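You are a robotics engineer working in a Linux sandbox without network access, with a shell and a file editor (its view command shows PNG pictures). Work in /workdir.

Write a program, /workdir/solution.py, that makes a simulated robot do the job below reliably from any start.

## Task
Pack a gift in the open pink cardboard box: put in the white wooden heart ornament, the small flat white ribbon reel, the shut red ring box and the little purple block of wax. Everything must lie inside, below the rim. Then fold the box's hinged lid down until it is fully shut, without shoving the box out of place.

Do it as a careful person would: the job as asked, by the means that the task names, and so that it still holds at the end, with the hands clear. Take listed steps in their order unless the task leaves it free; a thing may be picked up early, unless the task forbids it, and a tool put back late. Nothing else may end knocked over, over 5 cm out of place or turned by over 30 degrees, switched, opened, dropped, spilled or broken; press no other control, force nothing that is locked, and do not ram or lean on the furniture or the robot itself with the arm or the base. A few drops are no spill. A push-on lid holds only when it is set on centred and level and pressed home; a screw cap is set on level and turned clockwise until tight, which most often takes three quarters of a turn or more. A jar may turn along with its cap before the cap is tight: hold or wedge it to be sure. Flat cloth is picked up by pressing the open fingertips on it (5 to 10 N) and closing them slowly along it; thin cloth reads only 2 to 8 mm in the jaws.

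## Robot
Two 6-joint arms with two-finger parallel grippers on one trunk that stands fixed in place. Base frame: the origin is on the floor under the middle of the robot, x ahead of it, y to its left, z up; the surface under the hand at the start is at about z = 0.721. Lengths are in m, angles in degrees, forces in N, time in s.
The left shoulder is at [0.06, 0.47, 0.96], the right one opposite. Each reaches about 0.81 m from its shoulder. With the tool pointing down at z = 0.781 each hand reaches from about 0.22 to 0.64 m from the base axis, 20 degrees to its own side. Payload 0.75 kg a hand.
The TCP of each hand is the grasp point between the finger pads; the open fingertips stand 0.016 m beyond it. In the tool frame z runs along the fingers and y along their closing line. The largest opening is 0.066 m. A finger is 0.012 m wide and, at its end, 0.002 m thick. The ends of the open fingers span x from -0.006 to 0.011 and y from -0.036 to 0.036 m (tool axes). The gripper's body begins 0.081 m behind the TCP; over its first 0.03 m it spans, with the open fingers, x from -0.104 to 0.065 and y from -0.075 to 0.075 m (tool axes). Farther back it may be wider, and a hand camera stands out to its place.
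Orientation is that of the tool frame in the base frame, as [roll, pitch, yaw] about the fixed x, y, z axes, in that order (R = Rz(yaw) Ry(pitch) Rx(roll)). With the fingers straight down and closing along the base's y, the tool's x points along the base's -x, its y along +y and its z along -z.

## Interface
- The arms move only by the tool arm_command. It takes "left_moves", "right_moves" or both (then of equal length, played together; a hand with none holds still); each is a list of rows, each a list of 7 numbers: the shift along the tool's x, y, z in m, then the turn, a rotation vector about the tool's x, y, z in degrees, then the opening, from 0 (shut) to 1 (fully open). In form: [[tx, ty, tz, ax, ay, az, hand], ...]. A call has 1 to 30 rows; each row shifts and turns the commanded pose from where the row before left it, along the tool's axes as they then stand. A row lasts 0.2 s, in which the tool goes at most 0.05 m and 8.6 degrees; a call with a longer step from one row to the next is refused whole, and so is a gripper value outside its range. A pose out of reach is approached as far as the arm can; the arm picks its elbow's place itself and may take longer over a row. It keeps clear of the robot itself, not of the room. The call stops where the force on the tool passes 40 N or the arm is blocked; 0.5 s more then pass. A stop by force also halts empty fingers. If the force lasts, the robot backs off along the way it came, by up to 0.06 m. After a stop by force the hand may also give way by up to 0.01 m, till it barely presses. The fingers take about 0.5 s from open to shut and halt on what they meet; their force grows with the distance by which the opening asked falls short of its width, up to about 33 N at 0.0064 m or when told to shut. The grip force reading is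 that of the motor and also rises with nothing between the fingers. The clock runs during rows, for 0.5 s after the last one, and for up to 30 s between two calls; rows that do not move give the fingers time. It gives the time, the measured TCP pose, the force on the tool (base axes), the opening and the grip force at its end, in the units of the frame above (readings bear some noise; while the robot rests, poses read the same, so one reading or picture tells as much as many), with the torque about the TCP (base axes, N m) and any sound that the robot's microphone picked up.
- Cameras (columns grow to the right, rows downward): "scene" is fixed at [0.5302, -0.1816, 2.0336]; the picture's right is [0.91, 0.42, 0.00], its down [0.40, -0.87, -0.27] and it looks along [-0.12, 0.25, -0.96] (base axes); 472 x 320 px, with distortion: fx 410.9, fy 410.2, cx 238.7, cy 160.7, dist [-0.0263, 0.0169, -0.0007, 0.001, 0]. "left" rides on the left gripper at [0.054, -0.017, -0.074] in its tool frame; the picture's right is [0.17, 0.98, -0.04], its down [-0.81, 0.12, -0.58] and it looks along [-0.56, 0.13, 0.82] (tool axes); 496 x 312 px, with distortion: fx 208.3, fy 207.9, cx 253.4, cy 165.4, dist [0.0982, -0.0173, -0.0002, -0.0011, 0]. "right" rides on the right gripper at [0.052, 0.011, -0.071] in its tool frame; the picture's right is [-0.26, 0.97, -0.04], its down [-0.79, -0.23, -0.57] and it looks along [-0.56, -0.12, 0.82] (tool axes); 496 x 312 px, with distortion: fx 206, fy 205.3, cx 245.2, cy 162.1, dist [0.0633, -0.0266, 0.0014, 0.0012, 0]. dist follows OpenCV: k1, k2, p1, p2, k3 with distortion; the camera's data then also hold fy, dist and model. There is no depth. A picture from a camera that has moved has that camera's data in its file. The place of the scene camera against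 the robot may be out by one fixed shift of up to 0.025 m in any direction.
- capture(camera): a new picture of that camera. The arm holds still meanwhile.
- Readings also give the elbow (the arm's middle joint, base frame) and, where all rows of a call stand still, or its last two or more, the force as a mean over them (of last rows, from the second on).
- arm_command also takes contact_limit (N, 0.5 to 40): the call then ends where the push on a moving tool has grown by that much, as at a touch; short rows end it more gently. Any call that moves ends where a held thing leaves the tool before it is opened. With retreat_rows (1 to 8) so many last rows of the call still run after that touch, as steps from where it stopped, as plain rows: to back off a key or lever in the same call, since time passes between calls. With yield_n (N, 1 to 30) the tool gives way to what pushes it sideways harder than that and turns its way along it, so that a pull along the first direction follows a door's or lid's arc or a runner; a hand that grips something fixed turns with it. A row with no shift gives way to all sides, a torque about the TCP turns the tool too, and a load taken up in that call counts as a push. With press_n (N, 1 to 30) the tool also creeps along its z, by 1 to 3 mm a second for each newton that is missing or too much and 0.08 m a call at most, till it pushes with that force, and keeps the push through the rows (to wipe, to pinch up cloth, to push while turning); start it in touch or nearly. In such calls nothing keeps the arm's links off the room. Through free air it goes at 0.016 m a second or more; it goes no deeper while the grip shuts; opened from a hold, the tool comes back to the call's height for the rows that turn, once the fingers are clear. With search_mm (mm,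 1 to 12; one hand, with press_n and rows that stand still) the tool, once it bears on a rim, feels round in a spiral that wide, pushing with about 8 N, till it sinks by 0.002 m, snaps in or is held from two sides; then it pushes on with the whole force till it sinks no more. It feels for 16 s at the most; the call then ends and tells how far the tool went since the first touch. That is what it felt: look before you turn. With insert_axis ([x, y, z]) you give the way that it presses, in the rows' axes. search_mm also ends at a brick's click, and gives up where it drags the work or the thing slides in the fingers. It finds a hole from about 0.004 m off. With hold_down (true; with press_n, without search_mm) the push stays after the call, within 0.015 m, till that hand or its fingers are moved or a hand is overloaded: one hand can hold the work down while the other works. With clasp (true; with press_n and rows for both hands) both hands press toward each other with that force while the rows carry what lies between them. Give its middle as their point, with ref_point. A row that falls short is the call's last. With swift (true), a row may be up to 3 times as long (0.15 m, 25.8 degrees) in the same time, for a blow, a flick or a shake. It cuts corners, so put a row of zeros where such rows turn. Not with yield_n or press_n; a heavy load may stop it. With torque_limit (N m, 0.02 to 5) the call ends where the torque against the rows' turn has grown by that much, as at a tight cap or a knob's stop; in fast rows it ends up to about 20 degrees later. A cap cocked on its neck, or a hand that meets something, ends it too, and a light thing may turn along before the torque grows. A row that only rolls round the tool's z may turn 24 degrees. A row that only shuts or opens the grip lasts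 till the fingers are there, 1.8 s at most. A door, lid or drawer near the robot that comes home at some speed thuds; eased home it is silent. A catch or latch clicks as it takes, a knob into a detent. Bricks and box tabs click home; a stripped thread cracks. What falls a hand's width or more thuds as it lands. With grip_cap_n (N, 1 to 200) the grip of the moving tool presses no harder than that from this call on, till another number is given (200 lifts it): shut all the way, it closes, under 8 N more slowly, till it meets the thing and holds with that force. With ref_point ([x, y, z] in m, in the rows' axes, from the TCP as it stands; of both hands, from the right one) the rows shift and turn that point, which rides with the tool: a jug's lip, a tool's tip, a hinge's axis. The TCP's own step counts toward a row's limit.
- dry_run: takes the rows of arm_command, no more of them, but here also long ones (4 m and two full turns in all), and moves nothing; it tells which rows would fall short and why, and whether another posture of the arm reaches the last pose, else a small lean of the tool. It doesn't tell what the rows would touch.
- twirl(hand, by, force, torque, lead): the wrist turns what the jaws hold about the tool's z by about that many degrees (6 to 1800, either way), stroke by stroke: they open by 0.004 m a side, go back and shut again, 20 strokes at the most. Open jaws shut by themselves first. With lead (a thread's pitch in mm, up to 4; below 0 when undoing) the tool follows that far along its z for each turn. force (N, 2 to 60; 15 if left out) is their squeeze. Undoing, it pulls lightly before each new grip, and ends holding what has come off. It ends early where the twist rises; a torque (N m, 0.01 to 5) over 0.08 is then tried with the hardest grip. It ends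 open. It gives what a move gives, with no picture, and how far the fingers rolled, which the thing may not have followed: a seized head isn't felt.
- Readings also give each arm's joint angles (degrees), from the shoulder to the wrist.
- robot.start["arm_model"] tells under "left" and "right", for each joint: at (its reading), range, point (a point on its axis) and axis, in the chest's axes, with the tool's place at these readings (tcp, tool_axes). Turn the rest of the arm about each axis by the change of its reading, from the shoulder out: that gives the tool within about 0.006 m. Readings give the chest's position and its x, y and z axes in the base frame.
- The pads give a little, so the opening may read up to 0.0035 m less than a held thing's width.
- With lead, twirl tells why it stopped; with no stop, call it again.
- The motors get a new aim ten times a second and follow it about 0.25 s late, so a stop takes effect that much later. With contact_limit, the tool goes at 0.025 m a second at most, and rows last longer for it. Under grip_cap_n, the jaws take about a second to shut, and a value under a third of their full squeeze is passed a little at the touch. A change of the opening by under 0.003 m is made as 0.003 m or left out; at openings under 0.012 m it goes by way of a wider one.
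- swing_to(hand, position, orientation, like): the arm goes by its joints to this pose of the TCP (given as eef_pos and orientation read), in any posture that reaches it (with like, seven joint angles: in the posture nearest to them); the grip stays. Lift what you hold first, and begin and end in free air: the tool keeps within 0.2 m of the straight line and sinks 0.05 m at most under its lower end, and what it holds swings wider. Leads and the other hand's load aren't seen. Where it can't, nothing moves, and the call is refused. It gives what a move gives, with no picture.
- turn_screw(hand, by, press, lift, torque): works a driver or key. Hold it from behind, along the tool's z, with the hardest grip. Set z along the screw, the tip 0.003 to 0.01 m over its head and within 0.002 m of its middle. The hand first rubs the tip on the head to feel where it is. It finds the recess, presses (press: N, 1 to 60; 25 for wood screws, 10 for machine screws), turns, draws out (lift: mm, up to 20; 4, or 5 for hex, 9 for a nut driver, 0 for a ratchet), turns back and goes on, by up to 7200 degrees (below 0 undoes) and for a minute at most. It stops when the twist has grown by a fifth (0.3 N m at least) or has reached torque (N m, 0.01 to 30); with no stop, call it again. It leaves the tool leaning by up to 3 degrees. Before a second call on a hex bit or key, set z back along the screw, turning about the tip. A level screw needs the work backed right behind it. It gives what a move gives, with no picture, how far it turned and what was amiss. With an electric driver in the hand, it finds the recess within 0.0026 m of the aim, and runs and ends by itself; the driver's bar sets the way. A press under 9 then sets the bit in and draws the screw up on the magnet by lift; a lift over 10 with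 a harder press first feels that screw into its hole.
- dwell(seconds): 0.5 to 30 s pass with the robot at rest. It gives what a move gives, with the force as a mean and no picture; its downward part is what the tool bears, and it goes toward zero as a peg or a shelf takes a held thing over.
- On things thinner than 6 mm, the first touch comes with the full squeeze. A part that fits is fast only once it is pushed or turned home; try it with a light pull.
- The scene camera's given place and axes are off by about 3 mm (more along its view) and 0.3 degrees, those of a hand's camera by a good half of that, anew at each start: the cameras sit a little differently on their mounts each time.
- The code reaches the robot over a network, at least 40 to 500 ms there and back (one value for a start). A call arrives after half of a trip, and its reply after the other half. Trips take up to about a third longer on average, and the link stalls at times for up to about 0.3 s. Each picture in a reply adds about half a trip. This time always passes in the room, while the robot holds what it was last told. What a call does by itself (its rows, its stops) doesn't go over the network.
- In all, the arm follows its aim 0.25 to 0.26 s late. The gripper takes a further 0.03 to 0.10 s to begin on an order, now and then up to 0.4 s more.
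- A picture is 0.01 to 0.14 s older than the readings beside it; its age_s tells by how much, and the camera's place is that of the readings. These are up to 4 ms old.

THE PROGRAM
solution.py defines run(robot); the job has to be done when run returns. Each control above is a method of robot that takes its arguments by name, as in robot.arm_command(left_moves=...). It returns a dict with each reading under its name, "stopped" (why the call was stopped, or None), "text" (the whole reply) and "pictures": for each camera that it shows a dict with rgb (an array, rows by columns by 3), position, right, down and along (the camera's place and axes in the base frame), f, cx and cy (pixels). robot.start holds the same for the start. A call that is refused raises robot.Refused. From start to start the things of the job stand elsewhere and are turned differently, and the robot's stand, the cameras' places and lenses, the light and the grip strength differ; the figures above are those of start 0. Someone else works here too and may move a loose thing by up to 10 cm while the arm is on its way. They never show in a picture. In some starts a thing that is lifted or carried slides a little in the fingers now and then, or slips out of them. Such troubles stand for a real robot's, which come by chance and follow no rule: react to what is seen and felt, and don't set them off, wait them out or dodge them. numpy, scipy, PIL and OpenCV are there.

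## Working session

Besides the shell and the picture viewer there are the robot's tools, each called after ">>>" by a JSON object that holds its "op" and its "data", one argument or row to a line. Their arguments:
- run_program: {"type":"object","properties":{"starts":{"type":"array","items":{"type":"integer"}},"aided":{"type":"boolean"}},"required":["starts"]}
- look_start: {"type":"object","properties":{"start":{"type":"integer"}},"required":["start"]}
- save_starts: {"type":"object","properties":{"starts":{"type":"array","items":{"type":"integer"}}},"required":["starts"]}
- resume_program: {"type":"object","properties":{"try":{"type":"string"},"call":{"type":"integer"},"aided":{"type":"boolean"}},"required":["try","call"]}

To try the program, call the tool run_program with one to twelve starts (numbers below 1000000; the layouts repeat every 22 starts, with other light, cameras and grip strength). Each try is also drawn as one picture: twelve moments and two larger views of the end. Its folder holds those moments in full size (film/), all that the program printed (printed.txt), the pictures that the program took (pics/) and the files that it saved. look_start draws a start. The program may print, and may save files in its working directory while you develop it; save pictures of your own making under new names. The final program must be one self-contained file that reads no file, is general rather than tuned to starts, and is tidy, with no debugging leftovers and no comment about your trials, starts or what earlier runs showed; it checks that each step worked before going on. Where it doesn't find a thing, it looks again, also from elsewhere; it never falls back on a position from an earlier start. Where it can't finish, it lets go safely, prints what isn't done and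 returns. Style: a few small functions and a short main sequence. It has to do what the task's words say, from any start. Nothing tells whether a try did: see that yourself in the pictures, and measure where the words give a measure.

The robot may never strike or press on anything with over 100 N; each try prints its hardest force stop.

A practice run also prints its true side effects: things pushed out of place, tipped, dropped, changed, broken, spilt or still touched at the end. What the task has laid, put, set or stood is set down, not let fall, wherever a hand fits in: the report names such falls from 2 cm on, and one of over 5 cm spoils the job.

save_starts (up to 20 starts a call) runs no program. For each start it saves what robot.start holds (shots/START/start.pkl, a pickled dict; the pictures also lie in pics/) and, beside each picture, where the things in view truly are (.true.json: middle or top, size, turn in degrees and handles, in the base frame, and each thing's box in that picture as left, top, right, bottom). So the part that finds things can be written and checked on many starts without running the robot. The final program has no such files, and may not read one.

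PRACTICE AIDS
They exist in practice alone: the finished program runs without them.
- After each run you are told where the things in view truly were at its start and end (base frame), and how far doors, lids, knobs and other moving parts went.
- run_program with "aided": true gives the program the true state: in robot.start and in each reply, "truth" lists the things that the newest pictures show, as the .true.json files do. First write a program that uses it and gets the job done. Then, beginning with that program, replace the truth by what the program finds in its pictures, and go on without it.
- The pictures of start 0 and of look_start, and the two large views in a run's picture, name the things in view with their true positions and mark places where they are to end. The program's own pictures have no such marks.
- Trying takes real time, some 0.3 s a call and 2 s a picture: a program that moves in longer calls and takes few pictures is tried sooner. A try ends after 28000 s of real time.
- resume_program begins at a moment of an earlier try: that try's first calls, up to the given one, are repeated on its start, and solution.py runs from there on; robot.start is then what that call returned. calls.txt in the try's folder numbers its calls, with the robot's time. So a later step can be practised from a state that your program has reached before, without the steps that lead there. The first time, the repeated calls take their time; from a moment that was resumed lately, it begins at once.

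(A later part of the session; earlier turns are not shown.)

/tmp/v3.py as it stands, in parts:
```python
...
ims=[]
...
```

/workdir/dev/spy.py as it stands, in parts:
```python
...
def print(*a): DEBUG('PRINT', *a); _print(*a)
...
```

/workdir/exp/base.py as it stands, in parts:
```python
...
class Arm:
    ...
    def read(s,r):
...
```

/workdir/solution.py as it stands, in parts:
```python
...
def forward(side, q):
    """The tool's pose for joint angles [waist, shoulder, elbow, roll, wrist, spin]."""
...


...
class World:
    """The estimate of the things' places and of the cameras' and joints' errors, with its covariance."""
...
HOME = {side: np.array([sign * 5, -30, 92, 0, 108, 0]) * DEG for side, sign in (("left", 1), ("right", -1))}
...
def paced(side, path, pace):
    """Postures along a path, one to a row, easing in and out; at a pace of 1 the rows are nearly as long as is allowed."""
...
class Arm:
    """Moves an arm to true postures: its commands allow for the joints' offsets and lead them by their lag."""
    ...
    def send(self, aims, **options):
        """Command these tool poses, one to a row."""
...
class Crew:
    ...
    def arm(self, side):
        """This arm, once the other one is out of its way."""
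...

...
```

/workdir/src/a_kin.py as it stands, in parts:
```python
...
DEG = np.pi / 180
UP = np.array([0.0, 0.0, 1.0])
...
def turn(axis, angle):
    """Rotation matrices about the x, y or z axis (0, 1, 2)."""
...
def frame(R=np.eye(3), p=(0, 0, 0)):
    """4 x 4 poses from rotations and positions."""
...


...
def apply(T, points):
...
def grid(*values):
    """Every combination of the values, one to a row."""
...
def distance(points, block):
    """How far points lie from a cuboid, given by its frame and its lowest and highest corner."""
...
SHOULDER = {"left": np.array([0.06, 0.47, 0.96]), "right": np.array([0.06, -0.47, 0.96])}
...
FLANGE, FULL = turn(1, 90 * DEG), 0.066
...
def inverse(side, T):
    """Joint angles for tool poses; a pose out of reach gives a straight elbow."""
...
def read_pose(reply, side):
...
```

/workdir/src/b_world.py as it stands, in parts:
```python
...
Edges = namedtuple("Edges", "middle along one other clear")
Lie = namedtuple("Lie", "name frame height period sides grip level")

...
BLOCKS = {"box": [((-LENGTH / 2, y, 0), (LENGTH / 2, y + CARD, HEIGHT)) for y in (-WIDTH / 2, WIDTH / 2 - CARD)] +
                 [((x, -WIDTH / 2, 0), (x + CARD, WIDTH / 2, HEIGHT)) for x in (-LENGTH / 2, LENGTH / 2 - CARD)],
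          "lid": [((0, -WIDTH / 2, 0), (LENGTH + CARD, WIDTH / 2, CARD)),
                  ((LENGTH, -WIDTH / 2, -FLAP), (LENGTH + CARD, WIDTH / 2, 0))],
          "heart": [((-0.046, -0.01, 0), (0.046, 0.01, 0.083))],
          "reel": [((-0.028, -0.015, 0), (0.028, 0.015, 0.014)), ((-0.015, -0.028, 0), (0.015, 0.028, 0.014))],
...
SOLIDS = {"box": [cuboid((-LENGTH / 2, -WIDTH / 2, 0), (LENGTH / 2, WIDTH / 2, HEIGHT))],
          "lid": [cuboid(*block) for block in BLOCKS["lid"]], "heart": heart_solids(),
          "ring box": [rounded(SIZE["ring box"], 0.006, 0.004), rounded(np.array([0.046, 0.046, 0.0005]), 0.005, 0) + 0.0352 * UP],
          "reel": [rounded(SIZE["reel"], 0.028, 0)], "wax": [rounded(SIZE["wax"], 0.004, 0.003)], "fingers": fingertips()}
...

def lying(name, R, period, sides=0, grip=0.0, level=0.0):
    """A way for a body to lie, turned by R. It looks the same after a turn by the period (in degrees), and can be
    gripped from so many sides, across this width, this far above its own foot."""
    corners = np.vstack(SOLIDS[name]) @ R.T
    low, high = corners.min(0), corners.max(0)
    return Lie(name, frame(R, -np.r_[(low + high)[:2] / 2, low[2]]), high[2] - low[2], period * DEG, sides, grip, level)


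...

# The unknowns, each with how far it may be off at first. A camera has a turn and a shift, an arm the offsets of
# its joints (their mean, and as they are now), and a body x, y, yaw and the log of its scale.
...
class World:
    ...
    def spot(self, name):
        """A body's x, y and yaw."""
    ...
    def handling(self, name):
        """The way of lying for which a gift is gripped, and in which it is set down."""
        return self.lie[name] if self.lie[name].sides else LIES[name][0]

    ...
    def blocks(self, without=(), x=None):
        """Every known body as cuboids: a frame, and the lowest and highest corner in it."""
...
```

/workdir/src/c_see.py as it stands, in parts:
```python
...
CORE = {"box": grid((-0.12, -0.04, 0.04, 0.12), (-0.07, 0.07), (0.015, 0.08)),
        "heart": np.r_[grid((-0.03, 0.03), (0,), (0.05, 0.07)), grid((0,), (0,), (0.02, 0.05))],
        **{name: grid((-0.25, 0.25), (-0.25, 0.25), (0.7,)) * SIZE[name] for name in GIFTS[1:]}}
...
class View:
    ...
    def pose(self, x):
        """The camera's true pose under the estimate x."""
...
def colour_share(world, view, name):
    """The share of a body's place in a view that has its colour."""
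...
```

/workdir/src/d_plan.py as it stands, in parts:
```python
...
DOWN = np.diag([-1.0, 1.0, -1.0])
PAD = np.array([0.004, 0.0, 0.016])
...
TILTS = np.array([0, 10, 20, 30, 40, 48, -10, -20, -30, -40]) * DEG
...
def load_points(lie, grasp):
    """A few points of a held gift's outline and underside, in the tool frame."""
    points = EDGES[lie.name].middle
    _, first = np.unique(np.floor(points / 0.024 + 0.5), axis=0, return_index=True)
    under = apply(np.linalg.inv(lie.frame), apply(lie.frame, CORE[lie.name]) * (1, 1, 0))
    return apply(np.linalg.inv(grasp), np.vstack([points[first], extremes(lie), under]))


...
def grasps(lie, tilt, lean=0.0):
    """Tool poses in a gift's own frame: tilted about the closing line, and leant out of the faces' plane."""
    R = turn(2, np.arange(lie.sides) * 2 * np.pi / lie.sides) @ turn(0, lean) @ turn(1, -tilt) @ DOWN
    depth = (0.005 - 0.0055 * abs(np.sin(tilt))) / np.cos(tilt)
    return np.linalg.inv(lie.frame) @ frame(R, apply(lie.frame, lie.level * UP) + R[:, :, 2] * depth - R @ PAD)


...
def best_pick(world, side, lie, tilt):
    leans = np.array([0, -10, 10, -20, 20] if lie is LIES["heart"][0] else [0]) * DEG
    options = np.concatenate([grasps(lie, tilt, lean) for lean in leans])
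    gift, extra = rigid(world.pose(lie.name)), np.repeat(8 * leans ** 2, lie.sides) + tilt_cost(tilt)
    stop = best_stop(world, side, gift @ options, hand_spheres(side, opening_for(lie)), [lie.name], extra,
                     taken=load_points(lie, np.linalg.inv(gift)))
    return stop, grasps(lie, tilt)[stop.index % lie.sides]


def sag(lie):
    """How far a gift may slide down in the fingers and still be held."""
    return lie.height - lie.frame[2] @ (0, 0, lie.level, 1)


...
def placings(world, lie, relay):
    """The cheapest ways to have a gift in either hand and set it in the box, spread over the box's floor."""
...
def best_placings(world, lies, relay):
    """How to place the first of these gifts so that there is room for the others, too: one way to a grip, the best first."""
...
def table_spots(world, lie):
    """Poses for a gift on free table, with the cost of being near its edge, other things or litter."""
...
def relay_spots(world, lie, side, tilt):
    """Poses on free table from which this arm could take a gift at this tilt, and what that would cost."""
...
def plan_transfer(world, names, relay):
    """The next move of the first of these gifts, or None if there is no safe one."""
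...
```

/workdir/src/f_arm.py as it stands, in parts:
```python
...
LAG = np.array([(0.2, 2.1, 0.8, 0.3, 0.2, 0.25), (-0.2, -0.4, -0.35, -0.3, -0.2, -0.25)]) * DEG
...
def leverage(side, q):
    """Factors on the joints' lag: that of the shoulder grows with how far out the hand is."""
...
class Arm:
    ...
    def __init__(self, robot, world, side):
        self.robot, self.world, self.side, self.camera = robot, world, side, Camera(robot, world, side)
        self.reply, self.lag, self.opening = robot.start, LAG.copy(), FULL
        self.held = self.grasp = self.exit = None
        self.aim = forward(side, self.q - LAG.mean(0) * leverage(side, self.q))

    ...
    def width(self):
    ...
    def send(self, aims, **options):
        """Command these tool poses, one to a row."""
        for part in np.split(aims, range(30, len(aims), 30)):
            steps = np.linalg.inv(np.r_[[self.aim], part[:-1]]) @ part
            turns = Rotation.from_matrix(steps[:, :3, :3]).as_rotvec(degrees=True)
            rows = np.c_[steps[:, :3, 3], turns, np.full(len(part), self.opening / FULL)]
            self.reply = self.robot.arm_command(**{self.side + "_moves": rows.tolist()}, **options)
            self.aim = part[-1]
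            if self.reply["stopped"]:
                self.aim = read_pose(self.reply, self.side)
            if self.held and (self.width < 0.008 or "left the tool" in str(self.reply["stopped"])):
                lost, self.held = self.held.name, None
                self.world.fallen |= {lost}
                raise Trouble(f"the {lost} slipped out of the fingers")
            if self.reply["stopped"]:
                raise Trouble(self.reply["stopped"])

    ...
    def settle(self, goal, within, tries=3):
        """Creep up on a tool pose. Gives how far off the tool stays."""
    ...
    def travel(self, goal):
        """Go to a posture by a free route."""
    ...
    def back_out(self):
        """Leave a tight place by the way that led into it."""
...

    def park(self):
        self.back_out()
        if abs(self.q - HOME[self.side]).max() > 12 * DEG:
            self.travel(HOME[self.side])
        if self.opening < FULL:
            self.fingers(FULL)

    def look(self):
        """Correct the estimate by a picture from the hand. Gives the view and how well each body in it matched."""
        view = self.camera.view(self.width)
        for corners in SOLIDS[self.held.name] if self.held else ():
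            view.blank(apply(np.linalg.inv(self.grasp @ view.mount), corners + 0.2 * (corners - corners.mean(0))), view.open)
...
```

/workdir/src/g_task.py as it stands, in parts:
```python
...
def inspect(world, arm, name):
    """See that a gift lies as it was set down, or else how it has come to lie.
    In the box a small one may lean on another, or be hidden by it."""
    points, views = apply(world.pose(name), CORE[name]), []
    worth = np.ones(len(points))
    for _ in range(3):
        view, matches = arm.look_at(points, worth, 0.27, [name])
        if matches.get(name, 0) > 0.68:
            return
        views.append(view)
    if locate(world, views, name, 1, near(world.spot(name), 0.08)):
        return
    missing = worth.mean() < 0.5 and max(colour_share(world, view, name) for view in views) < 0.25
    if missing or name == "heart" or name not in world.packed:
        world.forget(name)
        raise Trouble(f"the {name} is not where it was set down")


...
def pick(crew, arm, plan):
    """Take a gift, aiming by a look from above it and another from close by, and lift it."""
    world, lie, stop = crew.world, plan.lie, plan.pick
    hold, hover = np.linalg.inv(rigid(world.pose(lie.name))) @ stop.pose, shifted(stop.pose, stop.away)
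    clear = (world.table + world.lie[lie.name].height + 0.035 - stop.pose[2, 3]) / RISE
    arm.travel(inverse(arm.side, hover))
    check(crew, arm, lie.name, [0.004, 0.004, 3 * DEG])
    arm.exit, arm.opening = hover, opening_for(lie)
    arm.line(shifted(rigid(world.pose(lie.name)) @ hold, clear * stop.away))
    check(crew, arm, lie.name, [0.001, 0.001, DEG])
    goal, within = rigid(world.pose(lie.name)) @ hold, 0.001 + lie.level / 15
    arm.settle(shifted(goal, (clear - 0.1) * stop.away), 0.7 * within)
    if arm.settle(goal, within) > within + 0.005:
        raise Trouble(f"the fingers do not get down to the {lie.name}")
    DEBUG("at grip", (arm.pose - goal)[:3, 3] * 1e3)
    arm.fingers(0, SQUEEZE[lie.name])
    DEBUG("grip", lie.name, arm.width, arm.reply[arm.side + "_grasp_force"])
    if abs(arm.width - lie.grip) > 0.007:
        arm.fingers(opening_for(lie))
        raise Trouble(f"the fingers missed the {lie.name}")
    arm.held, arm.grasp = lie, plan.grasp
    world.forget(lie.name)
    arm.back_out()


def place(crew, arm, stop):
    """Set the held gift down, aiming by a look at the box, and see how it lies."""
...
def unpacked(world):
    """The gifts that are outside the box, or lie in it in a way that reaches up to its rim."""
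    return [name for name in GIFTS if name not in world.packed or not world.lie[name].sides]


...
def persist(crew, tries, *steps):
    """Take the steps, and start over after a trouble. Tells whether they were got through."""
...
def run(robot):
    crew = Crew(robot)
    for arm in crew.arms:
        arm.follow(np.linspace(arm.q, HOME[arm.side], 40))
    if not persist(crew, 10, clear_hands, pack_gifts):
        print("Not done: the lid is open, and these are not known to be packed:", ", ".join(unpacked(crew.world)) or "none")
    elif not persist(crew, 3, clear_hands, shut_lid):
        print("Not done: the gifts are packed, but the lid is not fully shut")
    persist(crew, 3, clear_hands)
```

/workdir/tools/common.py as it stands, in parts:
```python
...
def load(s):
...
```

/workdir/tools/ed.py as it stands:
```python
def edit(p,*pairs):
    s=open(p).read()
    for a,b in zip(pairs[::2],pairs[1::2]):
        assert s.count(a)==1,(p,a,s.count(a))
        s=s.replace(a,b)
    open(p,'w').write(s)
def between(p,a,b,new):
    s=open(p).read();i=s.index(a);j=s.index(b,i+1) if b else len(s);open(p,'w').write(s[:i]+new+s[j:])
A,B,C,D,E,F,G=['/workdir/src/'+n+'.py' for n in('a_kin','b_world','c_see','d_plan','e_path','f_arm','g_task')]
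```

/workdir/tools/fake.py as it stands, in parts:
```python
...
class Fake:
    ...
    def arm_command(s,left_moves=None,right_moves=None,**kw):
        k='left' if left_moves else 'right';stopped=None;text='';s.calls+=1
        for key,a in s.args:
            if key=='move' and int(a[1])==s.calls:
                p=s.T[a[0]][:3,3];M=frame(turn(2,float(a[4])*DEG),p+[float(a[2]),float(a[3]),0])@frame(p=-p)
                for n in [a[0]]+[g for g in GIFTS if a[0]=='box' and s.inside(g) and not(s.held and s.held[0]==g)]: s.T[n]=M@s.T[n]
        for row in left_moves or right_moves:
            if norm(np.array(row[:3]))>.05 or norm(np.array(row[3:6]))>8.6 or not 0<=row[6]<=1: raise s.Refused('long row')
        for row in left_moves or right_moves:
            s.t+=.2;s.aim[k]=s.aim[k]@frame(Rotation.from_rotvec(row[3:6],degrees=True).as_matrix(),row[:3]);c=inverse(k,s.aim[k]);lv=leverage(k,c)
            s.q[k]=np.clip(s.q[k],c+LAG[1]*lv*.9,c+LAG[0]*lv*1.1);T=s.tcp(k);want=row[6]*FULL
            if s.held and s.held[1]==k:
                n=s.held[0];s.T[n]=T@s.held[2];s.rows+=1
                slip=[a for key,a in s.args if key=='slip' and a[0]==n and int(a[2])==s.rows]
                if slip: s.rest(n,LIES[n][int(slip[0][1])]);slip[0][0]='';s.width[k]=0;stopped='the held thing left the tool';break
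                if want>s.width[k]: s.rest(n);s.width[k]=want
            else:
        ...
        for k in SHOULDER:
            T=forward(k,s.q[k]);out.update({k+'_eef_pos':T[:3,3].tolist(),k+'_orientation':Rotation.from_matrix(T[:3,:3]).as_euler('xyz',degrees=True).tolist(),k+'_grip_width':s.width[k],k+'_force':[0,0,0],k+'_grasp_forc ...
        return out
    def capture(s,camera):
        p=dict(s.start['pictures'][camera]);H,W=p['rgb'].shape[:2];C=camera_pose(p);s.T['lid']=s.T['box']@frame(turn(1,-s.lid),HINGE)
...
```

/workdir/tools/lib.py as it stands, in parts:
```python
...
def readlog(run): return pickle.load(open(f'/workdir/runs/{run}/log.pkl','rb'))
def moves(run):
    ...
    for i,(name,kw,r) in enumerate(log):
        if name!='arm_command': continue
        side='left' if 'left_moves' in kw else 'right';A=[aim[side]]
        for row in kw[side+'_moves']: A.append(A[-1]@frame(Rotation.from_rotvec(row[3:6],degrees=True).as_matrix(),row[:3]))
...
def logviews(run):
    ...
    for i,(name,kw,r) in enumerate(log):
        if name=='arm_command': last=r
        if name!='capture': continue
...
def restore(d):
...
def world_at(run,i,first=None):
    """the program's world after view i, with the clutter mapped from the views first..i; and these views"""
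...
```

View /workdir/view/a.png

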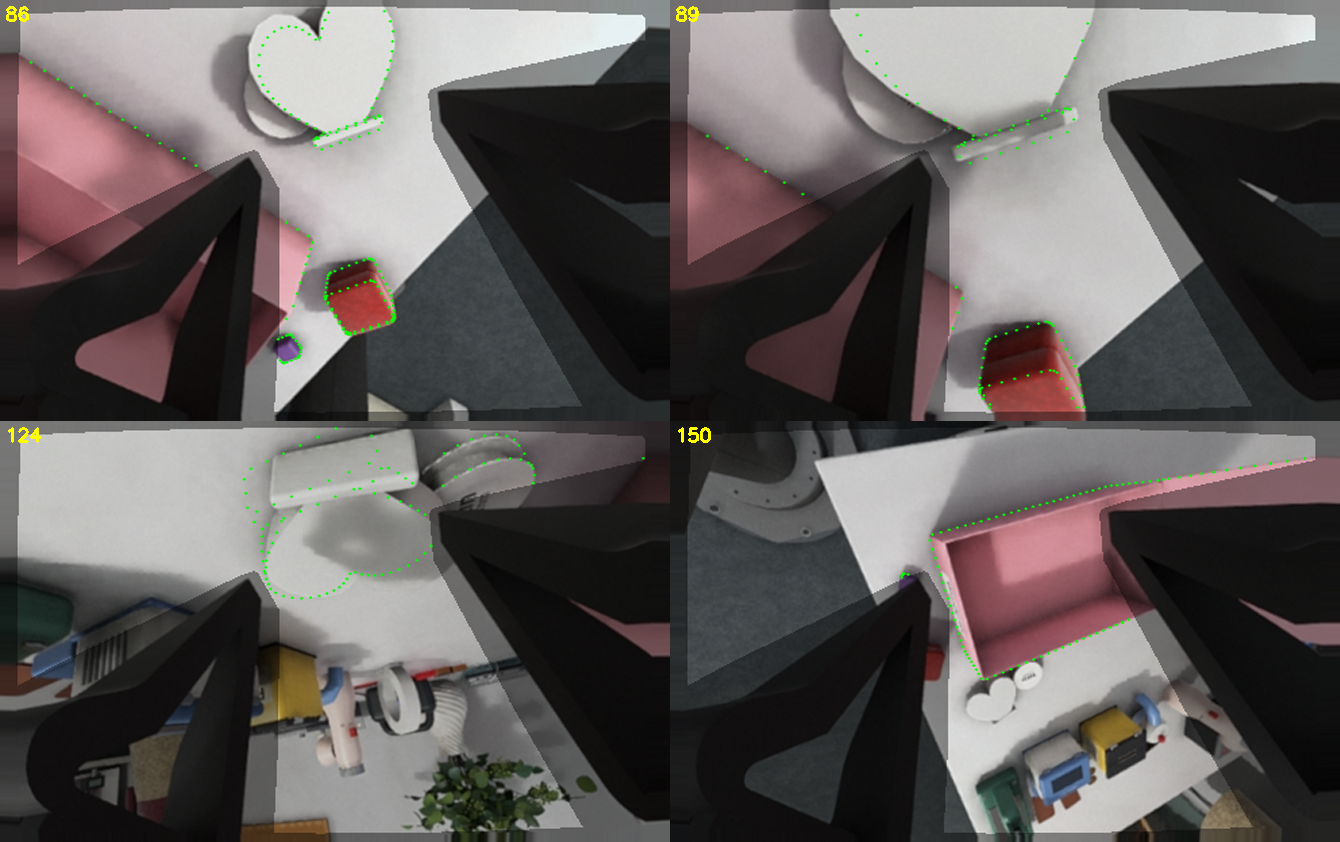

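```bash
cd /workdir && export OMP_NUM_THREADS=1 && cat > /tmp/t54.py <<'E'
exec(open('/workdir/tools/lib.py').read())
run='023_start82'
S=[s[0] for s in pickle.load(open(f'/workdir/runs/{run}/seen.pkl','rb'))]
W=[]
for e,f in((150,133),(395,376)):
    f=max(v for v in S if v<=e and readlog(run)[v][1]['camera']=='scene') if 0 else f
    w,vs=world_at(run,min(k for k in S if k>e),(f,e));W.append({**w.__dict__,'lie':{n:tuple(l) for n,l in w.lie.items()}})
    lie=w.lie['heart'];print(len(vs),w.spot('heart'),w.packed,[(s[0],round(t/DEG),round(float(c),2)) for s in SHOULDER for t in TILTS for c in [best_pick(w,s,lie,t)[0].cost] if c<50])
    for r in(1,2,3):
        P=placings(w,lie,r);print(r,len(P),[(p.side[0],round(p.tilt/DEG),round(float(p.cost),2),p.pick is not None) for p in P[:3]])
pickle.dump(W,open('/tmp/w82.pkl','wb'))
for i,side,A,r in moves(run):
    if side=='right' and (36<i<44 or 88<i<96 or 124<i<131 or 168<i<175 or 200<i<205 or 212<i<218):
        q=inverse(side,read_pose(r,side));c=inverse(side,A);print(i,'lag',((q-c[-1])/leverage(side,q)/DEG)[:3],'dcmd',((c[-1]-c[0])/DEG)[:3],'q',(q/DEG)[:3])
E
python3 /tmp/t54.py
```

```text
9 [ 0.59 -0.15  2.64] [] []
1 300 [('l', 10, 1.11, False), ('l', 10, 1.11, False), ('l', 10, 1.11, False)]
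2 300 [('l', 10, 2.11, False), ('l', 10, 2.11, False), ('l', 10, 2.11, False)]
3 300 [('l', 10, 3.11, False), ('l', 10, 3.11, False), ('l', 10, 3.11, False)]
9 [ 0.59 -0.16  2.7 ] ['ring box', 'wax'] [('r', 40, 0.31), ('r', 48, 0.51)]
1 71 [('l', 10, 1.22, False), ('l', 10, 1.23, False), ('l', 20, 1.25, False)]
2 71 [('l', 10, 2.22, False), ('l', 10, 2.23, False), ('l', 20, 2.25, False)]
3 71 [('l', 10, 3.22, False), ('l', 10, 3.23, False), ('l', 20, 3.25, False)]
39 lag [0.17 0.08 0.08] dcmd [-0.72  1.45 -1.48] q [17.47 51.91 56.33]
40 lag [ 0.12  0.2  -0.09] dcmd [-0.01  0.24 -0.08] q [17.41 52.3  56.08]
41 lag [-0.01  0.1  -0.59] dcmd [0.07 3.95 1.88] q [17.35 56.12 57.46]
42 lag [-0.18  0.17 -0.1 ] dcmd [ 0.26  0.1  -1.12] q [17.44 56.31 56.84]
43 lag [-0.15  0.17 -0.11] dcmd [0. 0. 0.] q [17.47 56.31 56.82]
90 lag [-0.17 -0.39 -0.67] dcmd [0.19 1.37 0.  ] q [35.18 56.15 60.04]
91 lag [-0.08  0.69 -0.63] dcmd [-0.03 -1.34 -0.  ] q [35.24 56.13 60.07]
92 lag [ 0.01  0.86 -0.52] dcmd [-0.27 -0.26  0.03] q [35.06 56.08 60.21]
93 lag [-0.09 -0.36 -0.39] dcmd [ 0.31  3.78 -1.58] q [35.28 58.38 58.77]
94 lag [ 0.14 -0.43 -1.27] dcmd [-0.27  0.14  1.35] q [35.23 58.43 59.24]
95 lag [ 0.05 -0.62 -0.48] dcmd [-0.08  0.09  0.36] q [35.07 58.3  60.39]
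125 lag [ 0.21 -0.78  0.18] dcmd [-0.9   2.53 -1.28] q [24.52 53.57 67.92]
126 lag [ 0.08 -0.67 -0.79] dcmd [-0.04  0.03  1.18] q [24.35 53.73 68.14]
127 lag [-0.17  0.95 -0.52] dcmd [ 0.26 -1.97  0.3 ] q [24.36 53.72 68.71]
128 lag [-0.22 -1.65 -0.73] dcmd [ 0.25  4.36 -1.56] q [24.56 54.92 66.95]
129 lag [-0.24 -2.3  -1.48] dcmd [0.05 0.85 0.96] q [24.59 54.97 67.16]
130 lag [-0.21 -3.06 -1.72] dcmd [0.02 0.85 0.67] q [24.65 54.9  67.59]
169 lag [-0.36  0.37 -2.94] dcmd [-0.04 -0.92  0.7 ] q [47.61 53.52 48.7 ]
170 lag [-0.21  0.1  -2.31] dcmd [-0.14 -0.92  0.7 ] q [47.61 52.24 50.04]
171 lag [-0.6  -1.47 -2.94] dcmd [-0.08 13.15  0.15] q [47.15 63.31 49.55]
172 lag [-0.84 -1.22 -4.27] dcmd [0.34 0.24 1.16] q [47.26 63.88 49.38]
173 lag [-0.83 -1.58 -3.44] dcmd [0.28 0.87 0.22] q [47.54 64.28 50.43]
174 lag [-0.86 -1.58 -3.4 ] dcmd [-0.01  1.72 -1.79] q [47.51 65.99 48.67]
201 lag [-0.11  0.34 -2.94] dcmd [ 0.   -2.11  0.7 ] q [53.07 54.86 40.86]
202 lag [-0.08  0.1  -2.16] dcmd [-0.04 -0.41 -0.76] q [53.06 54.14 40.88]
203 lag [-0.45 -1.05 -3.89] dcmd [-0.03  9.95  5.27] q [52.65 62.62 44.42]
204 lag [-0.65 -1.3  -4.05] dcmd [-0.05  0.56  0.89] q [52.4  62.86 45.15]
213 lag [-0.55 -3.39  0.31] dcmd [ 0.15  0.81 -0.7 ] q [28.33 45.34 61.56]
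214 lag [-0.4  -3.05 -0.74] dcmd [ 0.08 10.93  1.56] q [28.57 56.61 62.08]
215 lag [-0.16 -3.19 -1.31] dcmd [-0.23  0.44  1.78] q [28.58 56.93 63.29]
216 lag [-0.03 -3.16 -1.28] dcmd [-0.16  0.9  -2.06] q [28.55 57.82 61.25]
217 lag [-0.31 -3.16 -2.36] dcmd [-0.13  0.02  1.43] q [28.14 57.84 61.6 ]
```

```bash
cd /workdir && cat src/[a-f]_*.py | grep -v '^ *DEBUG(' > solution.py && cat >> solution.py <<'E'

def run(robot):
    np.set_printoptions(precision=2, suppress=True, linewidth=200)
    side = 'left'; arm = Arm(robot, World(), side); H = HOME[side]
    P = [np.array(p) * DEG for p in ((-30, 5, 70, 10, 100, 20), (-10, 10, 50, -20, 80, -60))] + [H]
    def go(q, **kw):
        arm.send(forward(side, paced(side, np.linspace(inverse(side, arm.aim), q, 40), 1)), **kw)
    def cycle(tag):
        for q in P:
            go(q); print(tag, (arm.q - q) / DEG)
    def extra(r): return [l for l in r['text'].split('\n') if l and not l.startswith(('left_', 'right_', 'chest'))]
    go(H); cycle('a'); cycle('b')
    for k in range(2):
        go(P[0])
        try: go(P[1] if k else P[0] + np.array([0, 5, 0, 0, 0, 0]) * DEG, contact_limit=0.5)
        except Trouble as t: print(extra(arm.reply))
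        before = arm.q; arm.send(np.tile(arm.aim, (3, 1, 1))); print('still', (arm.q - before) / DEG)
        go(H); cycle('c')
        T = forward(side, H)
        r = robot.swing_to(hand=side, position=T[:3, 3].tolist(), orientation=Rotation.from_matrix(T[:3, :3]).as_euler('xyz', degrees=True).tolist())
        print(extra(r)); arm.reply = r; arm.aim = T; print('swung', (arm.q - H) / DEG)
        cycle('d')
E
python3 -c "import solution"; rm -rf __pycache__
```

```text
(no output)
```

>>> {"op": "run_program", "data": {
  "starts": [3],
  "aided": true
}}

```text
start 3: the program ran to its end; ended at 86 s after 29 calls; force stops 0; side effects: none; picture: runs/024_start3/film.png
truly, at the start (base frame, m): heart ornament middle [0.304, -0.205, 0.754], turned -34.0 degrees; shoe box middle [0.566, 0.026, 0.76], turned -140.0 degrees; ribbon reel middle [0.284, -0.124, 0.719], turned -13.0 degrees; ring box middle [0.306, 0.006, 0.722], turned 65.0 degrees; wax melt middle [0.29, 0.141, 0.719], turned -40.0 degrees; shoe box lid middle [0.685, -0.116, 0.955], turned to 105.0 degrees (shut 0.0, open 105.0); punch lever middle [0.326, -0.447, 0.91], turned to -0.0 degrees (shut 0.0, open 35.0)
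truly, at the end (base frame, m): heart ornament middle [0.304, -0.205, 0.754], turned -34.0 degrees; shoe box middle [0.566, 0.026, 0.76], turned -140.0 degrees; ribbon reel middle [0.284, -0.124, 0.719], turned -13.0 degrees; ring box middle [0.306, 0.006, 0.722], turned 65.0 degrees; wax melt middle [0.29, 0.141, 0.719], turned -40.0 degrees; shoe box lid middle [0.685, -0.116, 0.955], turned to 105.0 degrees (shut 0.0, open 105.0); punch lever middle [0.326, -0.447, 0.91], turned to -0.0 degrees (shut 0.0, open 35.0)
truly, parts that move: shoe box lid turns from 0 (shut) to 105 (open) degrees: 105 at the start, 105 to 105 on the way, 105 at the end; punch lever turns from 0 (shut) to 35 (open) degrees: -0 at the start, -0 to -0 on the way, -0 at the end
a [ 0.29  0.01  0.82 -0.38  0.14 -0.35]
a [-0.07  0.03  1.13  0.13  0.03  0.41]
a [-0.15  0.74  0.22 -0.27 -0.57 -0.33]
b [ 0.38  0.45  0.41 -0.25  0.17 -0.32]
b [-0.32  0.67  0.18  0.31  0.13  0.02]
b [ 0.17  0.87  0.52 -0.34 -0.79  0.07]
['t: 27.6', "left joints allow a turn about the tool's z of: [150.0, -190.0]", "stopped in row 2 (left hand): the force on the tool changed by as much as was asked; the commanded pose now lies on the row's line, as far along as the tool got"]
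still [0. 0. 0. 0. 0. 0.]
c [ 0.23 -1.33  0.61 -0.07  0.01 -0.28]
c [ 0.49 -1.05  0.58 -0.41  0.29  0.27]
c [ 1.42 -0.66  0.35 -1.27 -0.38  0.71]
['t: 43.9']
swung [ 0.18 -0.32  0.48 -0.12 -0.36  0.04]
d [ 0.49 -0.06  1.25 -0.38 -0.19 -0.  ]
d [-0.21  0.37  0.48  0.38  0.54  0.02]
d [-0.58  1.03 -0.03 -0.   -0.4  -0.58]
['t: 58.9', "left joints allow a turn about the tool's z of: [150.0, -190.0]", "stopped in row 2 (left hand): the force on the tool changed by as much as was asked; the commanded pose now lies on the row's line, as far along as the tool got"]
still [0. 0. 0. 0. 0. 0.]
c [-0.04 -0.95  0.94  0.11  0.16 -0.17]
c [ 0.03 -0.12  0.02  0.16  0.43  0.33]
c [ 1.05  0.46 -0.41 -0.41 -0.25  0.91]
['t: 75.3']
swung [ 0.54  0.42  0.02 -0.33 -0.24  0.54]
d [ 0.32  0.25  0.5  -0.25  0.28 -0.26]
d [-0.26  0.55  0.46  0.18  0.28 -0.07]
d [-0.3   0.77  0.38  0.03 -0.65 -0.19]
```

```bash
cd /workdir && python3 - <<'E'
import numpy as np
half=np.array([(0,66),(6,75),(13,81),(23,83),(34,80),(43,71),(47,58),(42,42),(33,28),(14,8),(25,8),(25,0),(0,0)],float)
P=np.vstack([half,(half*(-1,1))[::-1]]);P=np.vstack([np.linspace(a,b,40) for a,b in zip(P,P[1:])])
for th in(45,50,55,60,65,70):
    d=np.array([np.cos(np.radians(th)),-np.sin(np.radians(th))]);n=np.array([-d[1],d[0]]);S=(P-(23,59))@d;U=(P-(23,59))@n;row=[]
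    for u in(-6,-3,0,3,6,9,12,15):
        m=abs(U-u)<6;lo,hi=S[m].min(),S[m].max();m2=abs(U-u-2)<6;w2=np.ptp(S[m2]);m3=abs(U-u)<9
        row.append(f'{u}:{hi-lo:.0f}/{np.ptp(S[m3]):.0f} c{(hi+lo)/2:.0f} w{np.degrees(np.arctan((hi-lo-w2)/4)):.0f}')
    print(th,' | '.join(row))
E
```

```text
45 -6:72/78 c-8 w41 | -3:51/72 c2 w5 | 0:50/51 c2 w6 | 3:50/50 c2 w6 | 6:49/50 c1 w12 | 9:48/49 c1 w16 | 12:46/48 c0 w16 | 15:44/46 c-0 w32
50 -6:61/72 c-1 w65 | -3:52/61 c3 w7 | 0:51/52 c2 w9 | 3:51/51 c2 w9 | 6:50/51 c1 w9 | 9:49/50 c1 w15 | 12:47/49 c0 w30 | 15:44/47 c-0 w32
55 -6:55/63 c4 w3 | -3:54/55 c4 w9 | 0:53/55 c3 w11 | 3:52/53 c2 w11 | 6:51/52 c2 w11 | 9:50/51 c1 w16 | 12:48/50 c1 w31 | 15:44/48 c0 w31
60 -6:57/58 c5 w3 | -3:57/57 c4 w9 | 0:55/57 c4 w14 | 3:54/55 c3 w14 | 6:52/54 c2 w14 | 9:51/52 c1 w25 | 12:48/51 c1 w26 | 15:45/48 c1 w31
65 -6:59/61 c6 w9 | -3:58/60 c5 w11 | 0:57/58 c4 w11 | 3:56/57 c4 w19 | 6:54/56 c3 w21 | 9:51/54 c2 w25 | 12:49/51 c2 w25 | 15:46/49 c1 w34
70 -6:62/63 c7 w17 | -3:60/62 c6 w13 | 0:59/60 c5 w13 | 3:57/59 c5 w15 | 6:55/57 c4 w25 | 9:53/55 c3 w25 | 12:50/53 c2 w25 | 15:46/50 c1 w33
```

```bash
cd /workdir && export OMP_NUM_THREADS=1 && grep -n -E "\.sides|\.level|sides|level" src/*.py tools/*.py dev/*.py | grep -v "levels" | cut -c1-170 && python3 - <<'E'
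exec(open('tools/ed.py').read())
between(B,"def lying(","# The unknowns",'''def lying(name, R, period, grip=0.0, *holds):
    """A way for a body to lie, turned by R. It looks the same after a turn by the period, and is gripped across this width.
    A hold gives the body's x and z between the fingers, their heading and from how many sides they come. Turns are in degrees."""
    corners = np.vstack(SOLIDS[name]) @ R.T
    low, high = corners.min(0), corners.max(0)
    T = frame(R, -np.r_[(low + high)[:2] / 2, low[2]])
    holds = [frame(turn(2, (heading + 360 * side / sides) * DEG), T[:3] @ (x, 0, z, 1))
             for x, z, heading, sides in holds for side in range(sides)]
    return Lie(name, T, high[2] - low[2], period * DEG, grip, holds)


# The usual way comes first. A flat heart is held by its foot or by a lobe. One that has rolled onto a lobe has no holds of its
# own, for it is stood up again.
LEVEL, TIPPED = np.eye(3), turn(0, 90 * DEG)
LIES = {name: [lying(name, *way) for way in ways] for name, ways in {
    "box": [(LEVEL, 360)],
    "heart": [(LEVEL, 180, 0.019, (0, 0.049, 0, 2)),
              (turn(2, 90 * DEG) @ TIPPED, 360, 0.05, (0, 0.004, 0, 2), (0.0265, 0.0595, 47, 2), (-0.0265, 0.0595, -47, 2)),
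              (TIPPED @ TIPPED, 180, 0.022, (0, 0.006, 0, 2)), (turn(1, 66 * DEG), 360)],
    "reel": [(LEVEL, 0, 0.056, (0, 0.007, 0, 24)), (TIPPED, 180, 0.014, (0, 0.007, 0, 2))],
    "ring box": [(LEVEL, 90, 0.048, (0, 0.013, 0, 4)), (TIPPED, 180, 0.035, (0, 0.0175, 0, 2))],
    "wax": [(LEVEL, 90, 0.024, (0, 0.007, 0, 4)), (TIPPED, 180, 0.014, (0, 0.007, 0, 2))]}.items()}

''')
edit(B,'"name frame height period sides grip level"','"name frame height period grip holds"','if self.lie[name].sides else','if self.lie[name].holds else')
edit(D,'''    R = turn(2, np.arange(lie.sides) * 2 * np.pi / lie.sides) @ turn(0, lean) @ turn(1, -tilt) @ DOWN
    depth = (0.005 - 0.0055 * abs(np.sin(tilt))) / np.cos(tilt)
    return np.linalg.inv(lie.frame) @ frame(R, apply(lie.frame, lie.level * UP) + R[:, :, 2] * depth - R @ PAD)
''','''    R, depth = turn(0, lean) @ turn(1, -tilt) @ DOWN, (0.005 - 0.0055 * abs(np.sin(tilt))) / np.cos(tilt)
    return np.linalg.inv(lie.frame) @ np.array(lie.holds) @ frame(R, R @ (depth * UP - PAD))
''','np.repeat(8 * leans ** 2, lie.sides)','np.repeat(8 * leans ** 2, len(lie.holds))','stop.index % lie.sides','stop.index % len(lie.holds)',
'lie.height - lie.frame[2] @ (0, 0, lie.level, 1)','lie.height - lie.holds[0][2, 3]',
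'''    under = apply(np.linalg.inv(lie.frame), apply(lie.frame, CORE[lie.name]) * (1, 1, 0))
''','''    under = apply(np.linalg.inv(lie.frame), 0.018 * grid(range(-2, 3), range(-2, 3), [0]))
    under = under[np.min([distance(under, (np.eye(4), *np.array(block))) for block in BLOCKS[lie.name]], 0) < 0.004]
''')
edit(G,'0.001 + lie.level / 15','0.001 + lie.holds[0][2, 3] / 15','not world.lie[name].sides','not world.lie[name].holds',
'''    missing = worth.mean() < 0.5 and max(colour_share(world, view, name) for view in views) < 0.25
    if missing or name == "heart" or name not in world.packed:
''','''    hidden = any(distance(points, block).min() < 0.005 for block in world.blocks(["box", "lid", name]))
    missing = not hidden and max(colour_share(world, view, name) for view in views) < 0.25
    if missing or name == "heart" or name not in world.packed:
''','''    if arm.settle(goal, within) > within + 0.005:
        raise''','''    if arm.settle(goal, within) > within + 0.005:
        arm.upset = True
        raise''')
edit(F,'''        self.reply, self.lag, self.opening = robot.start, LAG.copy(), FULL
''','''        self.reply, self.lag, self.opening, self.upset = robot.start, LAG.copy(), FULL, True
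''','''                self.aim = read_pose(self.reply, self.side)
''','''                self.aim, self.upset = read_pose(self.reply, self.side), True
''','''    def park(self):
        self.back_out()
        if abs(self.q - HOME[self.side]).max() > 12 * DEG:
            self.travel(HOME[self.side])
''','''    def park(self):
        """Go home. If a stop or an obstacle has left the commanded pose and the lag in doubt, begin them anew there."""
        self.back_out()
        if abs(self.q - HOME[self.side]).max() > 12 * DEG:
            self.travel(HOME[self.side])
        if self.upset:
            home = forward(self.side, HOME[self.side])
            angles = Rotation.from_matrix(home[:3, :3]).as_euler("xyz", degrees=True)
            self.reply = self.robot.swing_to(hand=self.side, position=home[:3, 3].tolist(), orientation=angles.tolist())
            self.aim, self.lag, self.upset = home, LAG.copy(), False
''')
edit('/workdir/tools/fake.py','''    def capture(s,camera):''','''    def swing_to(s,hand,position,orientation):
        s.aim[hand]=frame(Rotation.from_euler('xyz',orientation,degrees=True).as_matrix(),position);s.calls-=1
        return s.arm_command(**{hand+'_moves':[[0]*6+[s.width[hand]/FULL]]})
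    def capture(s,camera):''')
edit('/workdir/tools/lib.py','''        if name!='arm_command': continue
''','''        if name=='swing_to': aim[kw['hand']]=frame(Rotation.from_euler('xyz',kw['orientation'],degrees=True).as_matrix(),kw['position'])
        if name!='arm_command': continue
''',"if name=='arm_command': last=r","if name!='capture': last=r")
E
python3 - <<'E'
exec(open('/workdir/tools/lib.py').read())
for s in range(0,40,5):
    st=load(s);print(s,[(np.round(st[k+'_eef_pos'],3).tolist(),st[k+'_orientation']) for k in SHOULDER])
E
```

```text
src/b_world.py:9:Lie = namedtuple("Lie", "name frame height period sides grip level")
src/b_world.py:64:# The ring box's top is a solid of its own, for it stands out better than its sides.
src/b_world.py:79:def lying(name, R, period, sides=0, grip=0.0, level=0.0):
src/b_world.py:81:    gripped from so many sides, across this width, this far above its own foot."""
src/b_world.py:84:    return Lie(name, frame(R, -np.r_[(low + high)[:2] / 2, low[2]]), high[2] - low[2], period * DEG, sides, grip, level)
src/b_world.py:162:        return self.lie[name] if self.lie[name].sides else LIES[name][0]
src/d_plan.py:40:    """The corners of a gift that stand out farthest to the sides."""
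src/d_plan.py:113:    R = turn(2, np.arange(lie.sides) * 2 * np.pi / lie.sides) @ turn(0, lean) @ turn(1, -tilt) @ DOWN
src/d_plan.py:115:    return np.linalg.inv(lie.frame) @ frame(R, apply(lie.frame, lie.level * UP) + R[:, :, 2] * depth - R @ PAD)
src/d_plan.py:125:    gift, extra = rigid(world.pose(lie.name)), np.repeat(8 * leans ** 2, lie.sides) + tilt_cost(tilt)
src/d_plan.py:128:    return stop, grasps(lie, tilt)[stop.index % lie.sides]
src/d_plan.py:133:    return lie.height - lie.frame[2] @ (0, 0, lie.level, 1)
src/e_path.py:2:    """A smooth path of postures that keeps clear of everything, and keeps a load level, low and over free table."""
src/g_task.py:131:    goal, within = rigid(world.pose(lie.name)) @ hold, 0.001 + lie.level / 15
src/g_task.py:173:    return [name for name in GIFTS if name not in world.packed or not world.lie[name].sides]
0 [([0.276, 0.223, 1.204], [179.6, -0.3, -180.0]), ([0.3, -0.47, 1.158], [179.9, -0.4, 179.9])]
5 [([0.301, 0.47, 1.196], [-179.9, -0.4, -180.0]), ([0.252, -0.145, 1.198], [-179.3, -0.3, -180.0])]
10 [([0.3, 0.469, 1.158], [179.9, -0.4, -179.9]), ([0.264, -0.238, 1.206], [-179.5, -0.3, 179.9])]
15 [([0.3, 0.47, 1.189], [180.0, -0.5, 180.0]), ([0.304, -0.183, 1.193], [-179.5, -0.4, -179.9])]
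20 [([0.301, 0.47, 1.195], [-180.0, -0.3, 180.0]), ([0.299, -0.191, 1.197], [-179.5, -0.5, -179.9])]
25 [([0.301, 0.47, 1.157], [179.9, -0.5, 179.9]), ([0.3, -0.47, 1.157], [-179.9, -0.5, 179.9])]
30 [([0.3, 0.47, 1.158], [179.9, -0.4, -179.9]), ([0.252, -0.145, 1.207], [-179.5, -0.3, -180.0])]
35 [([0.3, 0.47, 1.157], [-180.0, -0.5, 180.0]), ([0.298, -0.193, 1.206], [-179.5, -0.5, -179.9])]
```

```bash
cd /workdir && export OMP_NUM_THREADS=1 && python3 - <<'E'
exec(open('tools/ed.py').read())
between(F,"    def park(self):","        if self.opening < FULL:",'''    def rehome(self):
        """Begin the commanded pose and the lag anew, for a stop or an obstacle leaves them in doubt."""
        home, self.upset = forward(self.side, HOME[self.side]), False
        angles = Rotation.from_matrix(home[:3, :3]).as_euler("xyz", degrees=True)
        self.reply = self.robot.swing_to(hand=self.side, position=home[:3, 3].tolist(), orientation=angles.tolist(),
                                         like=self.reply[self.side + "_joint angles"])
        self.aim, self.lag = home, LAG.copy()

    def park(self):
        self.back_out()
        if abs(self.q - HOME[self.side]).max() > 12 * DEG:
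            self.travel(HOME[self.side])
        if self.upset:
            self.rehome()
''')
edit(G,'persist(crew, 10,','persist(crew, 14,')
edit('/workdir/tools/fake.py','position,orientation):','position,orientation,like):',"k+'_grasp_force':0","k+'_grasp_force':0,k+'_joint angles':0")
exec(open('/workdir/tools/lib.py').read())
print([k for k in load(0) if 'joint' in k],[k for k in readlog('023_start82')[44][2] if 'joint' in k],load(0)['left_joint angles'])
for d in pickle.load(open('/tmp/w82.pkl','rb')):
    w=restore(d);lie=w.lie['heart'];print([(s[0],round(t/DEG),round(float(c.cost),2),int(c.index)) for s in SHOULDER for t in TILTS for c in [best_pick(w,s,lie,t)[0]] if c.cost<50])
    t=time.time();p=plan_transfer(w,['heart','reel'],1);print(p and (p.side,p.pick.cost,p.place.cost,p.place.pose[:3,3]),time.time()-t)
E
```

```text
['left_joint angles', 'right_joint angles'] ['left_joint angles', 'right_joint angles', "right joints allow a turn about the tool's z of"] [48.9, 1.3, 0.0, 59.8, 0.0, 119.4, 48.8]
[('r', 0, 1.02, 2), ('r', 10, 0.09, 3), ('r', 20, 0.12, 3), ('r', 30, 0.31, 3), ('r', -10, 0.67, 2), ('r', -20, 0.44, 2), ('r', -30, 0.5, 2)]
('right', np.float64(0.43650828780698214), np.float64(0.5794832146215927), array([0.47, 0.02, 0.74])) 2.1541929244995117
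[('r', 0, 0.58, 3), ('r', 10, 0.09, 3), ('r', 20, 0.11, 3), ('r', 30, 0.37, 3), ('r', 40, 0.31, 1), ('r', 48, 0.51, 1), ('r', -20, 0.77, 2), ('r', -30, 0.65, 2)]
None 2.937971830368042
```

```bash
cd /workdir && export OMP_NUM_THREADS=1 && python3 - <<'E'
exec(open('/workdir/tools/lib.py').read())
w=restore(pickle.load(open('/tmp/w82.pkl','rb'))[1]);lie=w.lie['heart']
for way in best_placings(w,[lie,w.lie['reel']],1):
    s,e=relay_spots(w,lie,way.side,way.tilt);print(way.side,round(way.tilt/DEG),round(way.cost,2),way.pick is not None,len(s),np.sort(e)[[0,10,50]],s[np.argmin(e)][:2,3])
s,e=table_spots(w,lie);print(np.unique((s@np.linalg.inv(lie.frame))[:,:2,3].round(2),axis=0).T)
print(w.corner)
E
python3 /tmp/v3.py 023_start82 437 raw z=2
```

```text
left 10 1.23 False 5640 [0.15 0.16 0.18] [0.64 0.35]
left 20 1.25 False 5640 [0.13 0.14 0.15] [0.68 0.37]
left 0 1.59 False 5640 [0.19 0.2  0.24] [0.61 0.35]
left 30 1.78 False 5640 [0.12 0.13 0.14] [0.7  0.31]
left -30 1.87 False 5640 [0.17 0.18 0.19] [0.69 0.39]
left -20 1.97 False 5640 [0.19 0.2  0.21] [0.67 0.39]
left -10 2.15 False 5640 [0.21 0.22 0.24] [0.62 0.28]
left -40 2.21 False 5640 [0.17 0.18 0.2 ] [0.74 0.32]
[[ 0.52  0.54  0.54  0.54  0.56  0.56  0.56  0.56  0.58  0.58  0.58  0.58  0.58  0.58  0.6   0.6   0.6   0.6   0.6   0.6   0.6   0.6   0.62  0.62  0.62  0.62  0.62  0.62  0.62  0.62  0.62  0.62  0.62  0.64  0.64  0.64
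   0.64  0.64  0.64  0.64  0.64  0.64  0.64  0.64  0.64  0.64  0.64  0.66  0.66  0.66  0.66  0.66  0.66  0.66  0.66  0.66  0.66  0.66  0.66  0.66  0.66  0.66  0.66  0.66  0.68  0.68  0.68  0.68  0.68  0.68  0.68  0.68
   0.68  0.68  0.68  0.68  0.68  0.68  0.68  0.68  0.68  0.68  0.68  0.68  0.7   0.7   0.7   0.7   0.7   0.7   0.7   0.7   0.7   0.7   0.7   0.7   0.7   0.7   0.7   0.7   0.7   0.7   0.7   0.7   0.7   0.7   0.7   0.72
   0.72  0.72  0.72  0.72  0.72  0.72  0.72  0.72  0.72  0.72  0.72  0.72  0.72  0.72  0.72  0.72  0.72  0.72  0.72  0.72  0.72  0.72  0.72  0.72  0.74  0.74  0.74  0.74  0.74  0.74  0.74  0.74  0.74  0.74  0.74  0.74
   0.74  0.74  0.74  0.74  0.74  0.74  0.74  0.74  0.74  0.74  0.74  0.74  0.74  0.74  0.76  0.76  0.76  0.76  0.76  0.76  0.76  0.76  0.76  0.76  0.76  0.76  0.76  0.76  0.76  0.76  0.76  0.76  0.76  0.76  0.76  0.76
   0.76  0.76  0.76  0.76  0.76  0.76  0.78  0.78  0.78  0.78  0.78  0.78  0.78  0.78  0.78  0.78  0.78  0.78  0.78  0.78  0.78  0.78  0.78  0.78  0.78  0.78  0.78  0.78  0.78  0.78  0.78  0.78  0.78  0.8   0.8   0.8
   0.8   0.8   0.8   0.8   0.8   0.8   0.8   0.8   0.8   0.8   0.8   0.8   0.8   0.8   0.8   0.8   0.8   0.8   0.8 ]
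 [-0.16 -0.18 -0.16 -0.14 -0.18 -0.16 -0.14 -0.12 -0.16 -0.14 -0.12 -0.1   0.3   0.32 -0.16 -0.14 -0.12 -0.1  -0.08  0.3   0.32  0.34 -0.16 -0.14 -0.12 -0.1  -0.08 -0.06  0.28  0.3   0.32  0.34  0.36 -0.16 -0.14 -0.12
  -0.1  -0.08 -0.06 -0.04  0.26  0.28  0.3   0.32  0.34  0.36  0.38 -0.16 -0.14 -0.12 -0.1  -0.08 -0.06 -0.04 -0.02  0.    0.24  0.26  0.28  0.3   0.32  0.34  0.36  0.38 -0.18 -0.16 -0.14 -0.12 -0.1  -0.08 -0.06 -0.04
  -0.02  0.    0.02  0.22  0.24  0.26  0.28  0.3   0.32  0.34  0.36  0.38 -0.2  -0.18 -0.16 -0.14 -0.12 -0.1  -0.08 -0.06 -0.04 -0.02  0.    0.02  0.04  0.2   0.22  0.24  0.26  0.28  0.3   0.32  0.34  0.36  0.38 -0.2
  -0.18 -0.16 -0.14 -0.12 -0.1  -0.08 -0.06 -0.04 -0.02  0.    0.02  0.04  0.06  0.18  0.2   0.22  0.24  0.26  0.28  0.3   0.32  0.34  0.36  0.38 -0.18 -0.16 -0.14 -0.12 -0.1  -0.08 -0.06 -0.04 -0.02  0.    0.02  0.04
   0.06  0.08  0.16  0.18  0.2   0.22  0.24  0.26  0.28  0.3   0.32  0.34  0.36  0.38 -0.16 -0.14 -0.12 -0.1  -0.08 -0.06 -0.04 -0.02  0.    0.02  0.04  0.06  0.08  0.1   0.12  0.14  0.16  0.18  0.2   0.22  0.24  0.26
   0.28  0.3   0.32  0.34  0.36  0.38 -0.14 -0.12 -0.1  -0.08 -0.06 -0.04 -0.02  0.    0.02  0.04  0.06  0.08  0.1   0.12  0.14  0.16  0.18  0.2   0.22  0.24  0.26  0.28  0.3   0.32  0.34  0.36  0.38 -0.04 -0.02  0.
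   0.02  0.04  0.06  0.08  0.1   0.12  0.14  0.16  0.18  0.2   0.22  0.24  0.26  0.28  0.3   0.32  0.34  0.36  0.38]]
[[ 0.73  0.69  0.    0.23]
 [-0.69  0.73  0.    0.03]
 [ 0.    0.    1.    0.  ]
 [ 0.    0.    0.    1.  ]]
```

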